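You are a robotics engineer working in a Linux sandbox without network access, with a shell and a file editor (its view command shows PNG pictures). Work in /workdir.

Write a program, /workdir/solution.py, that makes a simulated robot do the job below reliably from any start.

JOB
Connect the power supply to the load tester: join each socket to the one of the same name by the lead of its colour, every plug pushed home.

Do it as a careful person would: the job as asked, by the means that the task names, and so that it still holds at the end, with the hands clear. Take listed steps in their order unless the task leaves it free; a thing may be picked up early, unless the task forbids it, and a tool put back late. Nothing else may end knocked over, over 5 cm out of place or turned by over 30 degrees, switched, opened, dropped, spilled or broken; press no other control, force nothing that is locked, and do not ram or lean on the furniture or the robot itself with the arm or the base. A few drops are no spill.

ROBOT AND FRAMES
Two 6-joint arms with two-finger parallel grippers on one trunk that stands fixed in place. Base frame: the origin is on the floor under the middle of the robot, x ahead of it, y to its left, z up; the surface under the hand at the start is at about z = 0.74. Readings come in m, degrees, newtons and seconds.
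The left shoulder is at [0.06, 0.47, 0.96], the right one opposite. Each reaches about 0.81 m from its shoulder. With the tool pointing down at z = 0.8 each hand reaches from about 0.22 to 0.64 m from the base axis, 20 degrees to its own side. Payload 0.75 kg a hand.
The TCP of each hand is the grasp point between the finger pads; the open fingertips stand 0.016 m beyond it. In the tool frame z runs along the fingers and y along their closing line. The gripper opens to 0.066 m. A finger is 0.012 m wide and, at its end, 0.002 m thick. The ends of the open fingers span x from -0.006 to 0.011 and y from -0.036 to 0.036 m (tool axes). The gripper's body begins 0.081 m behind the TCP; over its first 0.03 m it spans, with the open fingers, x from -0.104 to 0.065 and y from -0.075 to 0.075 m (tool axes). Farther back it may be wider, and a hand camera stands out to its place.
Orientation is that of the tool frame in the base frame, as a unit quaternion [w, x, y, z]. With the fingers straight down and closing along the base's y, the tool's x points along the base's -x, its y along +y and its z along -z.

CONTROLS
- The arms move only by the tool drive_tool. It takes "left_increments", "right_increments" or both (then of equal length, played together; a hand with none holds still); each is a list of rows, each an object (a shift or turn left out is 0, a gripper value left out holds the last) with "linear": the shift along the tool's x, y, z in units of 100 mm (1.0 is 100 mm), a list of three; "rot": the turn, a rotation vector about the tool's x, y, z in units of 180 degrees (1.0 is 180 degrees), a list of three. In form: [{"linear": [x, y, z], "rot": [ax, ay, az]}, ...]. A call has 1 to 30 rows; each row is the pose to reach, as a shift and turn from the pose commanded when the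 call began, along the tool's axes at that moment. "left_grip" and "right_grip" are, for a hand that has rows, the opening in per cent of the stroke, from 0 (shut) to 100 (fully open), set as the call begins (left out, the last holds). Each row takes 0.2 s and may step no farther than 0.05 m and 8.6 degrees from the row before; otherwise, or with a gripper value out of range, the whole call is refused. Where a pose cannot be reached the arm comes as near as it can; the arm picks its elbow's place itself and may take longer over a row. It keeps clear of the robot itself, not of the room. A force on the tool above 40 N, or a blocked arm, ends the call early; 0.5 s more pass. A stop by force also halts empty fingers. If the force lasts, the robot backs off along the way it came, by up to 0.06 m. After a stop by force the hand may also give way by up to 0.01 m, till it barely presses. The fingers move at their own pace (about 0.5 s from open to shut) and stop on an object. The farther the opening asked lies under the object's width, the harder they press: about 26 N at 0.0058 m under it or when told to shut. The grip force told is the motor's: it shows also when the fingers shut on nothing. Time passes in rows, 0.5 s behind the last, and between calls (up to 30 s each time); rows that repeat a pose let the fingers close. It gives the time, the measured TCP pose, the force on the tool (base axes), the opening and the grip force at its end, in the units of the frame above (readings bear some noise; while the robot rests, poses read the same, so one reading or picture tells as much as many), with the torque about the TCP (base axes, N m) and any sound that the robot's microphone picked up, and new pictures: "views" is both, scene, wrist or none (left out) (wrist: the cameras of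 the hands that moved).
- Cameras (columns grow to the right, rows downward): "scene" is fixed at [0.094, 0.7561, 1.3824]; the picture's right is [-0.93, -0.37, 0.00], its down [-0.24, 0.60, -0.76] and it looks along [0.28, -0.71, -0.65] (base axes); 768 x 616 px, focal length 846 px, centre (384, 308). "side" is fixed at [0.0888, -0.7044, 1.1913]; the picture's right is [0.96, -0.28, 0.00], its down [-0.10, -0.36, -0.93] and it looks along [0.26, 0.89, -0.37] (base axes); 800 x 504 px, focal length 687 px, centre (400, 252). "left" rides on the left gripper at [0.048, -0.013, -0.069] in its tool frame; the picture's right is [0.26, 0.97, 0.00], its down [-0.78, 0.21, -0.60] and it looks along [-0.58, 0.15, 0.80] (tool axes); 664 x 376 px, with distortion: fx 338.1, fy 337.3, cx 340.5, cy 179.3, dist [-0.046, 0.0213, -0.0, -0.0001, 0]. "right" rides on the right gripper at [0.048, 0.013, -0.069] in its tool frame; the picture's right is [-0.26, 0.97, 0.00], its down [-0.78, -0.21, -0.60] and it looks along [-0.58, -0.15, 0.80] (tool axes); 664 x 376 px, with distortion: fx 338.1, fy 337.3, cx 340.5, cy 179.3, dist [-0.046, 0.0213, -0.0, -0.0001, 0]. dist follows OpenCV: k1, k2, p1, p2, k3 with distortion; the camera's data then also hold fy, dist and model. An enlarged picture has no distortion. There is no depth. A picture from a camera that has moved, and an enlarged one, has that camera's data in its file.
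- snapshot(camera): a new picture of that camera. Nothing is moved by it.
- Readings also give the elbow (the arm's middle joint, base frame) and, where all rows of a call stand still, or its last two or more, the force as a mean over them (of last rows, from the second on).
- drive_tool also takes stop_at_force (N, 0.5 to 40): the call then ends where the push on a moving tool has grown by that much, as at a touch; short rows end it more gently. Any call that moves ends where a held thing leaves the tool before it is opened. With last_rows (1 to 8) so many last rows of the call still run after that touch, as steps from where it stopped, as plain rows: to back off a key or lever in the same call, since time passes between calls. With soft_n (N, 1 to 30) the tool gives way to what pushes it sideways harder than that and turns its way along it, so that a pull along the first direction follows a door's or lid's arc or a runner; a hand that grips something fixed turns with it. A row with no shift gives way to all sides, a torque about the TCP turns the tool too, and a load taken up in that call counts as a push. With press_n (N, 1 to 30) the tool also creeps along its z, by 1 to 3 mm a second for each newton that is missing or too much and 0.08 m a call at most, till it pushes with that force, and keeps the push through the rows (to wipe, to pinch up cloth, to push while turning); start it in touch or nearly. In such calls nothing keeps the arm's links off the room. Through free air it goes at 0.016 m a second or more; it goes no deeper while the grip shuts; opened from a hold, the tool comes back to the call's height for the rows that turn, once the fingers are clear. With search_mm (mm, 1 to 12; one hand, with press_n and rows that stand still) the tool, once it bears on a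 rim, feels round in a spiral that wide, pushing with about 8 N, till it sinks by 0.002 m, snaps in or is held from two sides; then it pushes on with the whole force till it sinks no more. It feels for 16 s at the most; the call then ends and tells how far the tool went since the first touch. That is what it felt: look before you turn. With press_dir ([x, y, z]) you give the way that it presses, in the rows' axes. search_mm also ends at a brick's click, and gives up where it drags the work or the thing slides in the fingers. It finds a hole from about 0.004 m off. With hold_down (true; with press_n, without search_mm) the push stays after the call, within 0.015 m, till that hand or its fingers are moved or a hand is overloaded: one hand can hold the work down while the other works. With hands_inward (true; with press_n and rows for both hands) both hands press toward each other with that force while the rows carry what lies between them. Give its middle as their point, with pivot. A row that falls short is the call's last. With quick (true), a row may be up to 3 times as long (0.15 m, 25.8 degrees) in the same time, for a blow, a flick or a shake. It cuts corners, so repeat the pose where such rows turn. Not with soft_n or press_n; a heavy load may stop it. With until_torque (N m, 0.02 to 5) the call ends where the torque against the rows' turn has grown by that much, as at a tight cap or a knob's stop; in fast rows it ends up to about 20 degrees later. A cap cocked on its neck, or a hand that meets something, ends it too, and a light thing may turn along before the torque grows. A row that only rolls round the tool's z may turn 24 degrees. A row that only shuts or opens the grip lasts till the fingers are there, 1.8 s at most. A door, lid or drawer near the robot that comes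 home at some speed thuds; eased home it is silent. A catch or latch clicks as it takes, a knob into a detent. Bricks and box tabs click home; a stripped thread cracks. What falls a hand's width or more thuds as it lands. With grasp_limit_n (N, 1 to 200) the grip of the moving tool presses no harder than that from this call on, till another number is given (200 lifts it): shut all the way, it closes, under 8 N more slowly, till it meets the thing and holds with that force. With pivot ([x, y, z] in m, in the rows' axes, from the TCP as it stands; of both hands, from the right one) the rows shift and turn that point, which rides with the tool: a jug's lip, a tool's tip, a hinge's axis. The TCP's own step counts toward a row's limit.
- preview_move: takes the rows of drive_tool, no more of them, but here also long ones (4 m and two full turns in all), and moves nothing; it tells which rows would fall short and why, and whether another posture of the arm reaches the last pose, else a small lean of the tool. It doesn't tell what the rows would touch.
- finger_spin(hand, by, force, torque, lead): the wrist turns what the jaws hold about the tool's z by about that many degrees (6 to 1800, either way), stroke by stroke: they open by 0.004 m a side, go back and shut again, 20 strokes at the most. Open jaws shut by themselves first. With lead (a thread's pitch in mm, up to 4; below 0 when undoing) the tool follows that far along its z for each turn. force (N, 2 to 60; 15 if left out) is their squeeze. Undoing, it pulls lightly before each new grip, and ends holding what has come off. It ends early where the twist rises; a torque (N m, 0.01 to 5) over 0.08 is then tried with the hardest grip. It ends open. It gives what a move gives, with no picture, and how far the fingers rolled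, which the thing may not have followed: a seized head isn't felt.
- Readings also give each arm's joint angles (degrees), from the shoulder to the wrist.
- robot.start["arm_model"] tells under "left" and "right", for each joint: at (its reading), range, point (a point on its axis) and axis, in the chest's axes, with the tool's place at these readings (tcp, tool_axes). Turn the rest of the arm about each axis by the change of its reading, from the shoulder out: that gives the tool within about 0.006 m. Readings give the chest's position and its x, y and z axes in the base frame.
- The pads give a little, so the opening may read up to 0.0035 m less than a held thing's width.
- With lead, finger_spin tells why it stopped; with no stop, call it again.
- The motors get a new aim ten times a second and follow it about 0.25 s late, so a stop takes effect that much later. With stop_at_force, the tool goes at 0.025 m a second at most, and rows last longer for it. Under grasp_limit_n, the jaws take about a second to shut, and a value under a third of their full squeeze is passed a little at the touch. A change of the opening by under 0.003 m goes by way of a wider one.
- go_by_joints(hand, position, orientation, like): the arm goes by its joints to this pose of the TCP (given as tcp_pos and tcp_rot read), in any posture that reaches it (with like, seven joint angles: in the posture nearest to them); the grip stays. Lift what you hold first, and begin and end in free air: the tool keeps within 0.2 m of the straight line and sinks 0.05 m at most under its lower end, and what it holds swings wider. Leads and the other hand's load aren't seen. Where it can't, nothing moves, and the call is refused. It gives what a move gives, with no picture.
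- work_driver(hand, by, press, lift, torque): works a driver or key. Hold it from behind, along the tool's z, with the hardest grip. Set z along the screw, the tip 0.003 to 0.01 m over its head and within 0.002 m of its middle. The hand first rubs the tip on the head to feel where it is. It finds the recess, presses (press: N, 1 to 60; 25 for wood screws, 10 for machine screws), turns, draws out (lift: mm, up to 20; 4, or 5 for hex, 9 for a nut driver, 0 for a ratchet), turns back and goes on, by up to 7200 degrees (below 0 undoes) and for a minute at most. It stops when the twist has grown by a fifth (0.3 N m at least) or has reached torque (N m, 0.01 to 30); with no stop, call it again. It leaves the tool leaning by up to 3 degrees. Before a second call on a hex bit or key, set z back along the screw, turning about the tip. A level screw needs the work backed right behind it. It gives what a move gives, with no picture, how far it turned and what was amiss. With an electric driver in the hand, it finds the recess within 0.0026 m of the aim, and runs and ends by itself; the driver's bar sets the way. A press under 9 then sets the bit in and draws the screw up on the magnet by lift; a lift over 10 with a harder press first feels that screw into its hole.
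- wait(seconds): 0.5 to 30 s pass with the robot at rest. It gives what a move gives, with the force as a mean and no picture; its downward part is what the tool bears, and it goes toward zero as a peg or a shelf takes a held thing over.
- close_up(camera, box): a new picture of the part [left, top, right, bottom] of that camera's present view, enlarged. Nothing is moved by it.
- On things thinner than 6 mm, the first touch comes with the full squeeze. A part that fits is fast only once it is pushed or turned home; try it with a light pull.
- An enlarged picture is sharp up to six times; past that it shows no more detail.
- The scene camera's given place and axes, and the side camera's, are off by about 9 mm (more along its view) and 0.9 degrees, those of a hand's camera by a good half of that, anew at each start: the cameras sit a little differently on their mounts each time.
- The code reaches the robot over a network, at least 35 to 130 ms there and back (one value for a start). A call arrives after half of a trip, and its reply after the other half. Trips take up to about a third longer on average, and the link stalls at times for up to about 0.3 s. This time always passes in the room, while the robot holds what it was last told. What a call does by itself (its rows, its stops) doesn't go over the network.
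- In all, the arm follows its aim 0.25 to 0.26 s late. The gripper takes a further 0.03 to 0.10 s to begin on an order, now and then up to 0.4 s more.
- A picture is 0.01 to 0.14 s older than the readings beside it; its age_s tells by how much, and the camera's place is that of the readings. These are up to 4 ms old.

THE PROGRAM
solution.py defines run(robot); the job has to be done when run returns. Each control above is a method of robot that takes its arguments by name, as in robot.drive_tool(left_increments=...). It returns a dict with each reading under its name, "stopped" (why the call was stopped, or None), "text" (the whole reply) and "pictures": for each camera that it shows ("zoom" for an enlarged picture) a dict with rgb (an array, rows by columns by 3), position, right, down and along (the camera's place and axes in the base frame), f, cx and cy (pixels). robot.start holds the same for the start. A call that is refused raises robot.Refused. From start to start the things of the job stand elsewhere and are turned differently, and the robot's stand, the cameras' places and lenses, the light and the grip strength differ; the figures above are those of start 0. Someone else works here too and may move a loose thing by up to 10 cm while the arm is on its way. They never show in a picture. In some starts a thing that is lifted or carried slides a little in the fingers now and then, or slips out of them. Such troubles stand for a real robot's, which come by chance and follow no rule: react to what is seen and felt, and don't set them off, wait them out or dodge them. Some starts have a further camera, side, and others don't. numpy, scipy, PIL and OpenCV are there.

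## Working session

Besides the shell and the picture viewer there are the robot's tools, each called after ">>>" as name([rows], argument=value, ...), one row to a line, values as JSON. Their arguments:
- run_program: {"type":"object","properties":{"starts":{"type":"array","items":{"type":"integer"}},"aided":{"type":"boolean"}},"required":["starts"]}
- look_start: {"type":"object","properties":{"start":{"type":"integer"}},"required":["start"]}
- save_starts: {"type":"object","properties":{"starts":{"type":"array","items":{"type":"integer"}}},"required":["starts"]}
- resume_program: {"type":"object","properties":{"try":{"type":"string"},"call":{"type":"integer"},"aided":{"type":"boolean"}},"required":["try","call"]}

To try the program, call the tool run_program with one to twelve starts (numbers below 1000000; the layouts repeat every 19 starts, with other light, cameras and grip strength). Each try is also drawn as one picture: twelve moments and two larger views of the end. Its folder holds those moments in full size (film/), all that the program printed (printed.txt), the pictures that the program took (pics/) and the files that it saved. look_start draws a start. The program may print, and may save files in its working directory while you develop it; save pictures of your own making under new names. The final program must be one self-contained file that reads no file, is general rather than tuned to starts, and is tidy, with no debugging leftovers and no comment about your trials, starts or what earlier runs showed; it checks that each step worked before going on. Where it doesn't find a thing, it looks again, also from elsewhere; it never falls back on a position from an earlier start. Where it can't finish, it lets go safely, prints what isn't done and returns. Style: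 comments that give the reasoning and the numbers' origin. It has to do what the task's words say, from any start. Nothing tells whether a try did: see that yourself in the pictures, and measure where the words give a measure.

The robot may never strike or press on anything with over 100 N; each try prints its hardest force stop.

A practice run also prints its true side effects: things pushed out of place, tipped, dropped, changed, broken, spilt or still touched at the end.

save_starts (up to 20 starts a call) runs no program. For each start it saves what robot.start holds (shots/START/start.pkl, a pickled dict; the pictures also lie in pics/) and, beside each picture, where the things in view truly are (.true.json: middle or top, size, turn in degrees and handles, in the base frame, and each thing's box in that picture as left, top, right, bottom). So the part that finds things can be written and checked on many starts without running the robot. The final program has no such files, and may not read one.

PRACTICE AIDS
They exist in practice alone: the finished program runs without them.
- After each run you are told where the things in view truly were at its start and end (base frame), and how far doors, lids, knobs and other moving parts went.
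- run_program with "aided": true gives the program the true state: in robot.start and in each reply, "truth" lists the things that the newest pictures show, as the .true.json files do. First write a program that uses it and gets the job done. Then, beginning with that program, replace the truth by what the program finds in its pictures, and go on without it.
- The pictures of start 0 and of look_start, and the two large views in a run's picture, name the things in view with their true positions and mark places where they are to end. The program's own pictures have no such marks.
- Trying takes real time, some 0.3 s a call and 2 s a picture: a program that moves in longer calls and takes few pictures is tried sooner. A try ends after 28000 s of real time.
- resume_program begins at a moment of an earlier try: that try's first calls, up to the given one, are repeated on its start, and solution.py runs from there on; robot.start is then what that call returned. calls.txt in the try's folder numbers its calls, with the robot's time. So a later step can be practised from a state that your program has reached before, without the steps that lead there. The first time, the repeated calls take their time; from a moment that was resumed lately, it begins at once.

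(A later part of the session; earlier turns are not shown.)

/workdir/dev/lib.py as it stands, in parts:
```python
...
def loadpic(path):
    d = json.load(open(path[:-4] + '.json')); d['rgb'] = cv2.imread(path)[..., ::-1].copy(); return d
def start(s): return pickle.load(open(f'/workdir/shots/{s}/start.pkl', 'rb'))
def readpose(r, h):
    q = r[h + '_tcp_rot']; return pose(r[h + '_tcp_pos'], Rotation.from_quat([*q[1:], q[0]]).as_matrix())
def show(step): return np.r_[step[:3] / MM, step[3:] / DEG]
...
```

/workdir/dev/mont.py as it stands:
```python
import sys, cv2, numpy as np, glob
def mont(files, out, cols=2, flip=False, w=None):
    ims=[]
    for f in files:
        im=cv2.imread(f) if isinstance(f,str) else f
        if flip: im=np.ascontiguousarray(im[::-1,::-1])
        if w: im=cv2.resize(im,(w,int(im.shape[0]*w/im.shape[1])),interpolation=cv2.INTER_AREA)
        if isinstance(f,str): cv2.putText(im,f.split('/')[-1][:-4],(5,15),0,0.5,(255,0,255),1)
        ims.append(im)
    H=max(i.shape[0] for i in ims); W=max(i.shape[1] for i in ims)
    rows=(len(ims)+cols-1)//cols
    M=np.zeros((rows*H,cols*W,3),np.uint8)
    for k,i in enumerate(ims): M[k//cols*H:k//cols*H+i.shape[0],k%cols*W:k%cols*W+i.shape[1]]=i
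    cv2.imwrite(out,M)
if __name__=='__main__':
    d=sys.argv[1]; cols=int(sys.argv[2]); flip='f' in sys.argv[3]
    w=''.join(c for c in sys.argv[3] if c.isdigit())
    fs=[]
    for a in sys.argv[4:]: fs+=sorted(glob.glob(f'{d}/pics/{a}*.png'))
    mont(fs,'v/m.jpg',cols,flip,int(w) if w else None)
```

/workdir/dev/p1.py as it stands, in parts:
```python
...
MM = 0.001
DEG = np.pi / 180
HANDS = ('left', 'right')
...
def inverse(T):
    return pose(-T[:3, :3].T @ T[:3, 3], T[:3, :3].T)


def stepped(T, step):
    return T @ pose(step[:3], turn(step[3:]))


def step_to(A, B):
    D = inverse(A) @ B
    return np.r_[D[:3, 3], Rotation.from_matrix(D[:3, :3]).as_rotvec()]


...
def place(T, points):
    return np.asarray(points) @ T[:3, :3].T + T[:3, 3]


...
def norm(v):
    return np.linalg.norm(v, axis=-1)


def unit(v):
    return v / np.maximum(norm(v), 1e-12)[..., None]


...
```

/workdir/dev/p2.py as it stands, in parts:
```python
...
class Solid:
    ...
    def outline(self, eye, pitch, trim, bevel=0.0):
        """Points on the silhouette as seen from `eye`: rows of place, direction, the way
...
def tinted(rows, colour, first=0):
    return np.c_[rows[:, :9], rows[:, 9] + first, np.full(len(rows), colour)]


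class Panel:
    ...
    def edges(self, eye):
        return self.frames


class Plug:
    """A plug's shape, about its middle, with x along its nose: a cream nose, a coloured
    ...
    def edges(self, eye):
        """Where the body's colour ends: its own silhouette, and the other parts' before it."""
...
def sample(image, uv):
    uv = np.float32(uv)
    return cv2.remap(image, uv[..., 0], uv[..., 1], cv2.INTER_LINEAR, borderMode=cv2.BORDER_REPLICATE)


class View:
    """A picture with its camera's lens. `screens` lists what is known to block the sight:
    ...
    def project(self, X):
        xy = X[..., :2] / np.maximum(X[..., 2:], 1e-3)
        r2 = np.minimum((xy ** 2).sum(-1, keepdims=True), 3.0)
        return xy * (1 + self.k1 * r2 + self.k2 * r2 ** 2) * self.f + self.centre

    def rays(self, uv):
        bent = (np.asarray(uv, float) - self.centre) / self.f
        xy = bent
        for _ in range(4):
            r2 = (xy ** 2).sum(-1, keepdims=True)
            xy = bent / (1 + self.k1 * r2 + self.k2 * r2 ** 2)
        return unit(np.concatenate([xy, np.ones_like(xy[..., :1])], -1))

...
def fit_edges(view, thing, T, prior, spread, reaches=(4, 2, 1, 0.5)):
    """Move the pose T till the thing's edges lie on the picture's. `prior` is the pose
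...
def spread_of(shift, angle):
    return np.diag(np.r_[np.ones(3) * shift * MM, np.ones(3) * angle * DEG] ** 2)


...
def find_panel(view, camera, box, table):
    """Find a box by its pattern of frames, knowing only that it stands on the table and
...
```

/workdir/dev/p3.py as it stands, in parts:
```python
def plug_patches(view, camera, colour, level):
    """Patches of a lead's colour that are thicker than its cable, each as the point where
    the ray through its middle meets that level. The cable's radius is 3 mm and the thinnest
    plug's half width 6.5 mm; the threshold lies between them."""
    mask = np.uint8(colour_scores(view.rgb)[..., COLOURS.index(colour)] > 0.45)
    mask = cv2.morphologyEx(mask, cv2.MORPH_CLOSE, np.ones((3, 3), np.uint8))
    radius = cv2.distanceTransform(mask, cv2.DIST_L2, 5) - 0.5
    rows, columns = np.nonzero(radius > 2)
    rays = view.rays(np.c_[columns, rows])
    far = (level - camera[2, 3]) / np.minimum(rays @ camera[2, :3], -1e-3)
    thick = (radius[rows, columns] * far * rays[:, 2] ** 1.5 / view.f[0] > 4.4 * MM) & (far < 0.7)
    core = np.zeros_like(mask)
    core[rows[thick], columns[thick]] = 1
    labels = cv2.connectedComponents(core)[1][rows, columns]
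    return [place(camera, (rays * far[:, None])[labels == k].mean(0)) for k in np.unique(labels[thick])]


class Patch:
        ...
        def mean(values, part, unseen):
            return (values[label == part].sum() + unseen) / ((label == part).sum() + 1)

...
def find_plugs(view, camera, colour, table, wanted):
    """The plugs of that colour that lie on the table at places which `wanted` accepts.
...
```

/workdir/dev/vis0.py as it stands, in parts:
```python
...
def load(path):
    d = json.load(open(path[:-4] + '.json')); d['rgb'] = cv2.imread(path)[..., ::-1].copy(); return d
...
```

View /workdir/v/m.jpg

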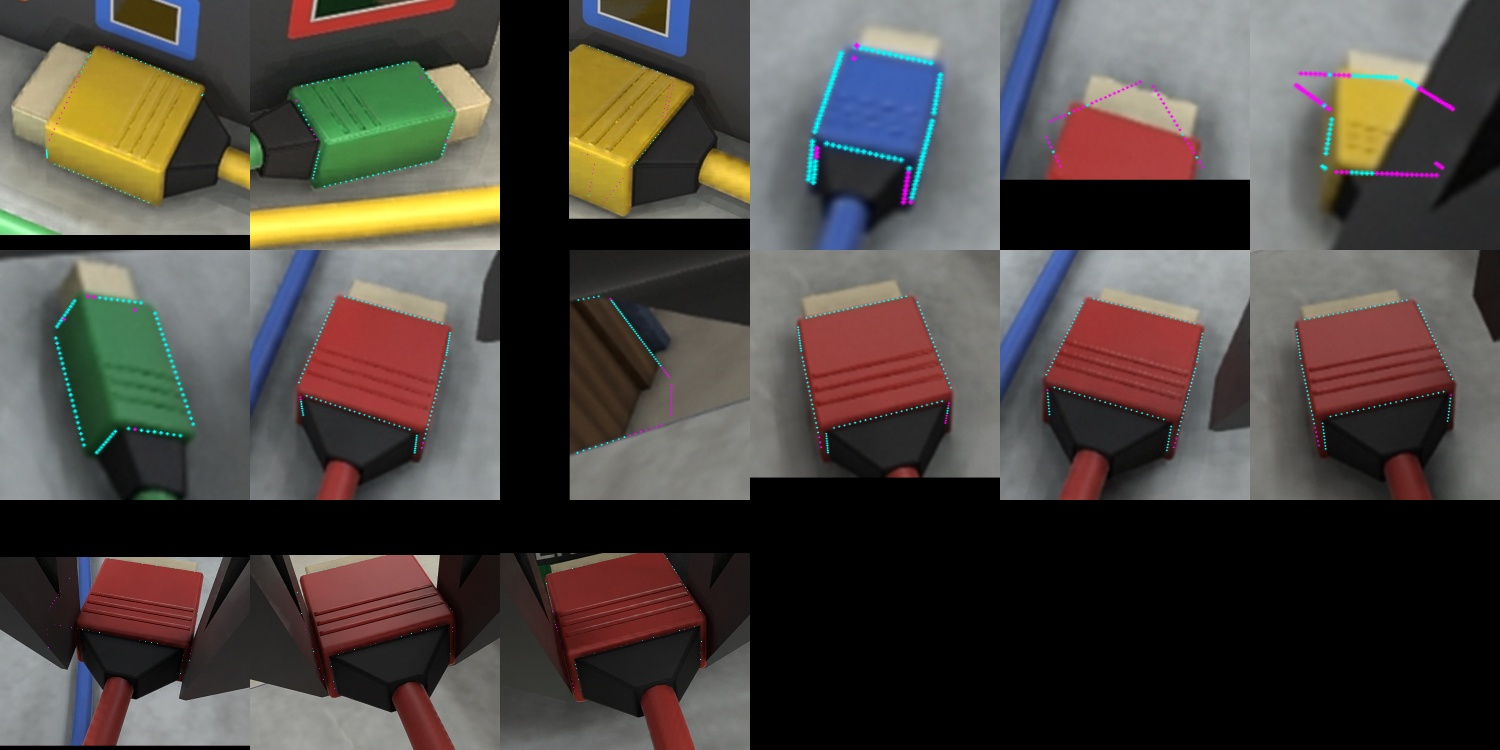

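```bash
cd /workdir; sed -i 's/(far < 0.7)/(far < 1.0)/' dev/p3.py; cat > dev/t8.py <<'EOF'
from lib import *
L=[('runs/002_start0/pics/002_zoom.png','yellow'),('runs/002_start0/pics/003_zoom.png','green'),('runs/002_start0/pics/008_zoom.png','green'),('runs/002_start0/pics/008_zoom.png','blue'),
('runs/002_start0/pics/009_zoom.png','orange'),('runs/002_start0/pics/009_zoom.png','red'),('runs/002_start0/pics/010_zoom.png','yellow'),('runs/002_start0/pics/011_zoom.png','red'),('runs/002_start0/pics/011_zoom.png','blue'),
('runs/002_start0/pics/013_left.png','yellow')]+[(f'runs/004_start5/pics/{k}_{h}.png','red') for k in ('002','003') for h in HANDS]
items=[]
for f,c in L:
    v=View(loadpic(f)); fs=find_plugs(v,v.read,c,0.74,lambda p:True)
    if not fs: print('none',f,c); continue
    fit=max(fs,key=lambda f:f.likeness); items.append([f,v,c,fit.T,fit.T])
for f,c,T in pickle.load(open('v/plugs.pkl','rb'))[-2:]: items.append([f,View(loadpic(f)),c,T,T])
names=['front','r','bw','bh','tw','grow','hh']
def setp(x): P.update(zip(names,x)); P['back']=-P['front']
x=np.array([P[n] for n in names])
for it in range(6):
    setp(x); H=np.eye(len(x))*np.array([1,4,4,4,4,16,16]); g=H@(x-[12,1,1,5.5,4,0,6.5]); fits=[]
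    for item in items:
        f,v,c,T,T0=item; setp(x)
        fit=fit_edges(v,Plug(c),T,T0,spread_of(40 if v.f[0]>1500 else 15,4),(2,1.2,0.7)); item[3]=fit.T; fits.append(fit)
        def res(dx,st):
            setp(x+dx); pl=Plug(c); T=stepped(fit.T,st); eye=inverse(T)[:3,3]; out=[]
            rows=np.concatenate([tinted(pl.body.outline(inverse(fit.T)[:3,3],50,1.5,P['r']),0),tinted(pl.nose.outline(inverse(fit.T)[:3,3],50,1),0,24),tinted(pl.boot.outline(inverse(fit.T)[:3,3],50,1),0,48)])
            for seg in np.unique(fit.edges.segment):
                m=(fit.edges.segment==seg)&(fit.worth>0.5); ab=rows[rows[:,9]==seg,:3]
                if m.sum()<2: continue
                if len(ab)<2: out.append(np.zeros(m.sum())); continue
                a,b=place(T,ab); out.append(v.rays(fit.target[m])@unit(np.cross(a,b))*norm(a)/MM)
            return np.concatenate(out)
        n=len(x); r=res(np.zeros(n),np.zeros(6))
        J=np.stack([(res(d[:n],d[n:]*np.r_[[MM]*3,[DEG]*3])-r)/1e-3 for d in np.eye(n+6)*1e-3],1); J[abs(J).max(1)>50]=0
        W=1/(1+(r/0.25)**2)/0.15**2/6; A=J.T@(W[:,None]*J); b=J.T@(W*r); A[n:,n:]+=np.diag([1/400]*3+[1/9]*3)
        K=A[:n,n:]@np.linalg.inv(A[n:,n:]); H=H+A[:n,:n]-K@A[n:,:n]; g=g+b[:n]-K@b[n:]
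    x=x-np.linalg.solve(H,g); print(dict(zip(names,x.round(2).tolist())),np.round([f.share for f in fits],2))
print(np.sqrt(np.diag(np.linalg.inv(H)))); setp(x)
ims=[]
for (f,v,c,T,T0),fit in zip(items,fits):
    im=cv2.resize(np.uint8(v.rgb)[...,::-1],None,fx=3,fy=3,interpolation=cv2.INTER_CUBIC); pl=Plug(c)
    rows=[s.outline(inverse(T)[:3,3],0.7,0,b) for s,b in ((pl.body,P['r']),(pl.nose,0),(pl.boot,0))]; uv=(v.project(place(T,np.concatenate(rows)[:,:3]))+0.5)*3-0.5
    cc=(uv.min(0)+uv.max(0))/2; k=170/max(uv.max(0)-uv.min(0))*2; im=cv2.warpAffine(im,np.array([[k,0,187-cc[0]*k],[0,k,187-cc[1]*k]]),(374,374))
    for p in (uv-cc)*k+187: cv2.circle(im,(int(p[0]*8),int(p[1]*8)),6,(255,0,255),-1,cv2.LINE_AA,3)
    ims.append(im)
mont(ims,'v/m.jpg',4,True)
EOF
export OMP_NUM_THREADS=1 OPENBLAS_NUM_THREADS=1; time timeout 500 python3 dev/t8.py
```

```text
{'front': 12.14, 'r': 0.75, 'bw': 1.39, 'bh': 5.32, 'tw': 4.0, 'grow': -0.12, 'hh': 6.37} [0.78 0.88 0.77 0.68 0.59 0.68 0.68 0.77 0.86 0.82 0.97 0.93 0.97 0.95 0.63 0.75]
{'front': 12.34, 'r': 0.84, 'bw': 1.54, 'bh': 5.17, 'tw': 4.0, 'grow': -0.14, 'hh': 6.33} [0.73 0.95 0.8  0.67 0.67 0.73 0.68 0.85 0.85 0.89 0.97 0.93 0.96 1.   0.74 0.79]
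{'front': 12.53, 'r': 1.01, 'bw': 1.61, 'bh': 5.06, 'tw': 4.0, 'grow': -0.12, 'hh': 6.34} [0.76 0.98 0.82 0.73 0.7  0.75 0.7  0.85 0.88 0.96 0.99 0.96 1.   1.   0.74 0.78]
{'front': 12.66, 'r': 1.14, 'bw': 1.62, 'bh': 5.01, 'tw': 4.0, 'grow': -0.1, 'hh': 6.39} [0.78 0.98 0.84 0.8  0.71 0.75 0.74 0.86 0.87 1.   0.99 0.96 1.   1.   0.76 0.78]
{'front': 12.73, 'r': 1.17, 'bw': 1.63, 'bh': 4.99, 'tw': 4.0, 'grow': -0.08, 'hh': 6.41} [0.81 0.98 0.84 0.81 0.72 0.76 0.75 0.86 0.86 1.   0.99 0.96 1.   1.   0.74 0.78]
{'front': 12.77, 'r': 1.19, 'bw': 1.63, 'bh': 4.97, 'tw': 4.0, 'grow': -0.08, 'hh': 6.42} [0.85 0.98 0.84 0.81 0.72 0.76 0.75 0.86 0.85 1.   0.99 0.96 1.   1.   0.74 0.78]
[0.09 0.21 0.08 0.19 0.5  0.07 0.09]
real	0m24.695s
user	0m24.477s
sys	0m0.384s
```

View /workdir/v/m.jpg

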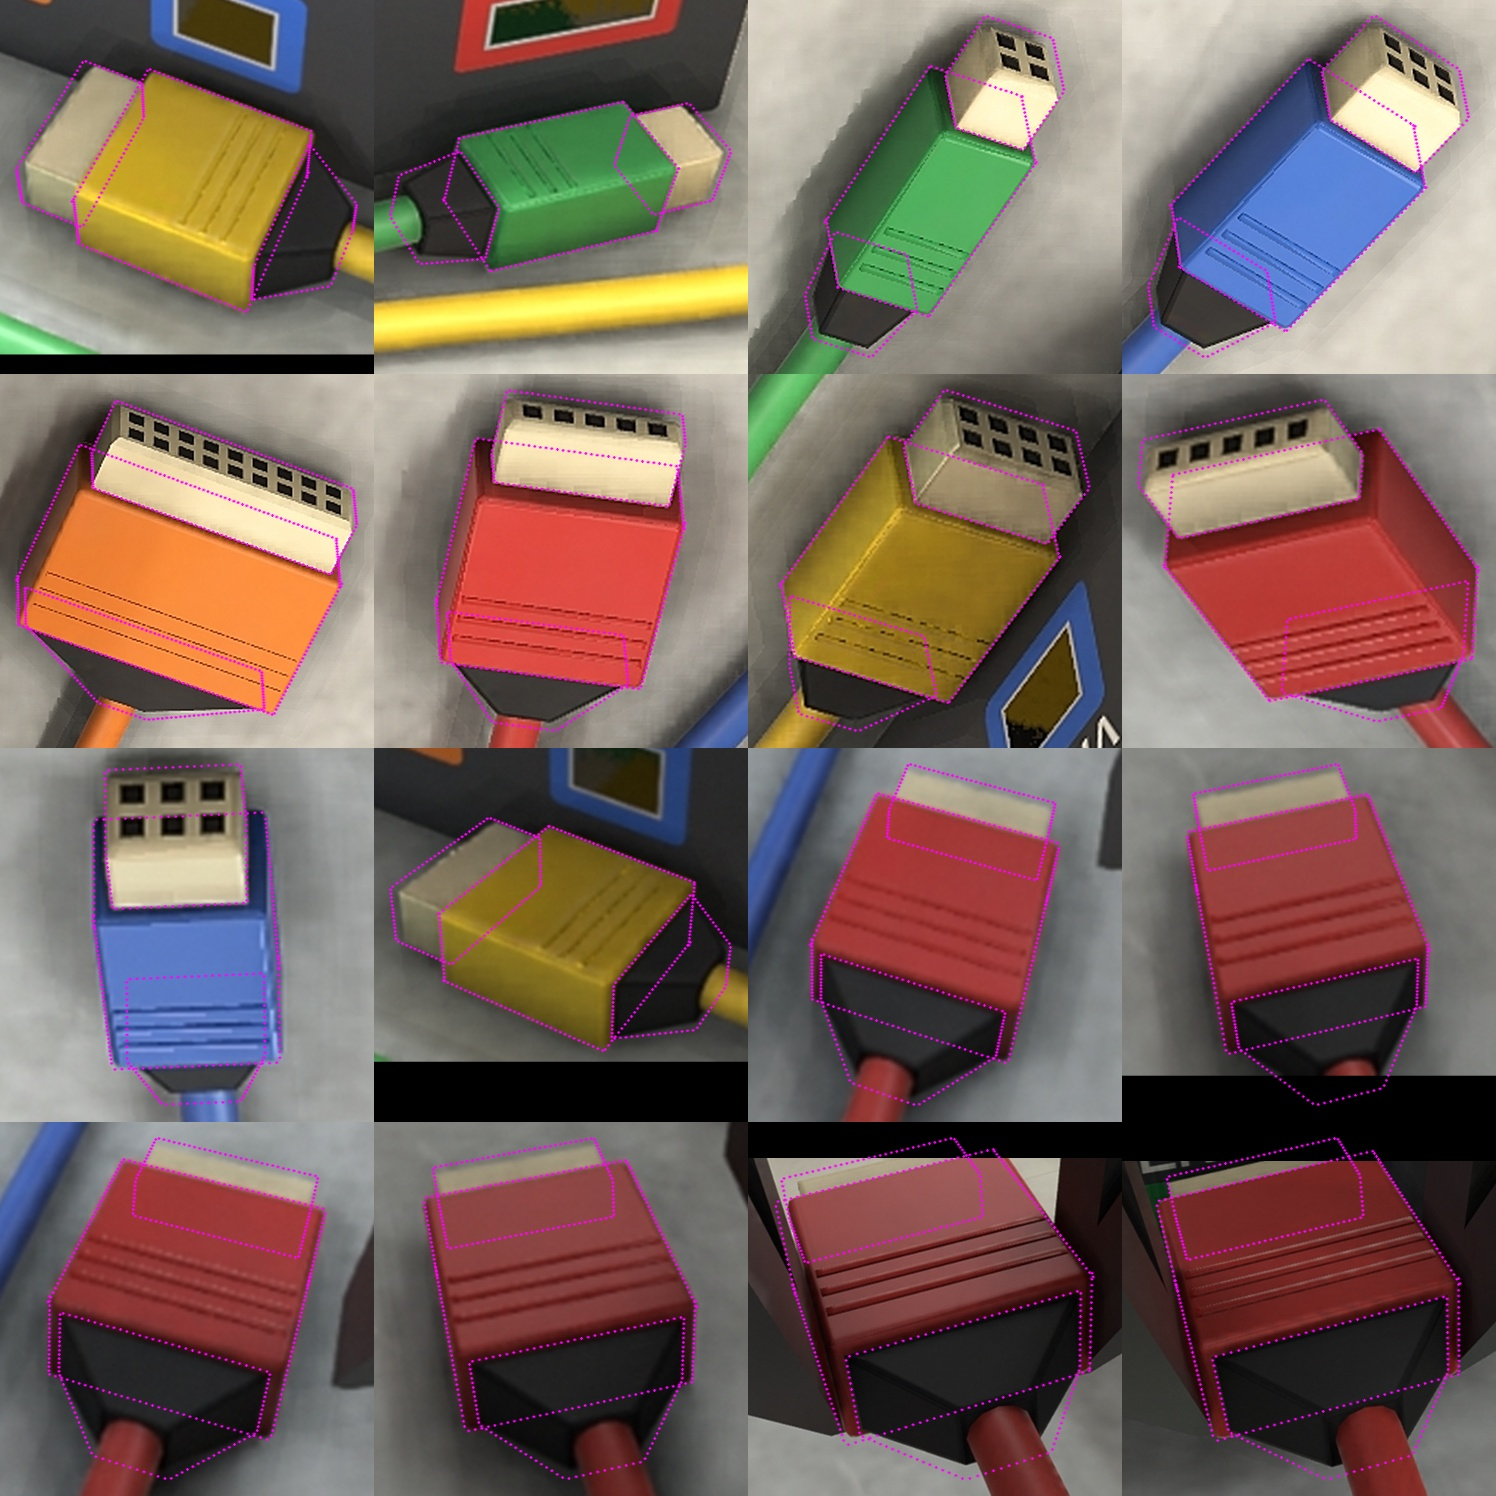

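```bash
cd /workdir; sed -i 's/^P = dict(.*/P = dict(front=12.9, back=-12.9, r=1.2, bw=1.6, bh=5.0, tail=-21.0, tw=3.6, nose=22.6, nw=2.1, grow=-0.05, hh=6.45)/' dev/p2.py
cat > dev/t3.py <<'EOF'
from lib import *
def rect(path,b,mode,zt=0):
    v=View(loadpic(path)); f=find_panel(v,v.read,b,0.745)
    if f is None: print('none',path); return np.zeros((10,10,3),np.uint8)
    s=3.2; Y=np.arange(140,-160,-1/s)
    if mode=='front':
        Z=np.arange(95,-20,-1/s); X=np.stack([np.zeros((len(Z),len(Y))),*np.meshgrid(Y,Z)],-1); V=Z
    else:
        V=np.arange(150,-15,-1/s); yy,xx=np.meshgrid(Y,V); X=np.stack([xx,yy,np.full_like(xx,zt)],-1)
    im=np.uint8(255*(sample(v.rgb,v.project(place(f.T,X*MM)))[...,::-1]/255)**0.7).copy()
    for y in range(-160,150,10):
        u=int((140-y)*s); cv2.line(im,(u,0),(u,im.shape[0] if y%50==0 else 8),(0,0,255))
        if y%20==0: cv2.putText(im,str(y),(u-10,20),0,0.35,(0,0,255))
    for z in range(-10,int(V[0]),10):
        u=int((V[0]-z)*s); cv2.line(im,(0,u),(im.shape[1] if z%50==0 else 8,u),(0,0,255)); cv2.putText(im,str(z),(10,u+4),0,0.35,(0,0,255))
    return im
a=[rect('runs/002_start0/pics/001_left.png','supply','front'),rect('runs/003_start5/pics/002_right.png','tester','front'),rect('runs/005_start10/pics/001_left.png','supply','front'),rect('runs/005_start8/pics/001_right.png','tester','front')]
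mont(a,'v/m.jpg',2)
mont([rect('runs/005_start10/pics/001_left.png','supply','top',78),rect('runs/005_start8/pics/001_right.png','tester','top',47),rect('runs/005_start10/pics/001_left.png','supply','top',-8),rect('runs/005_start8/pics/003_left.png','supply','top',-8)],'v/m2.jpg',2)
EOF
python3 dev/t3.py && echo ok
```

```text
ok
```

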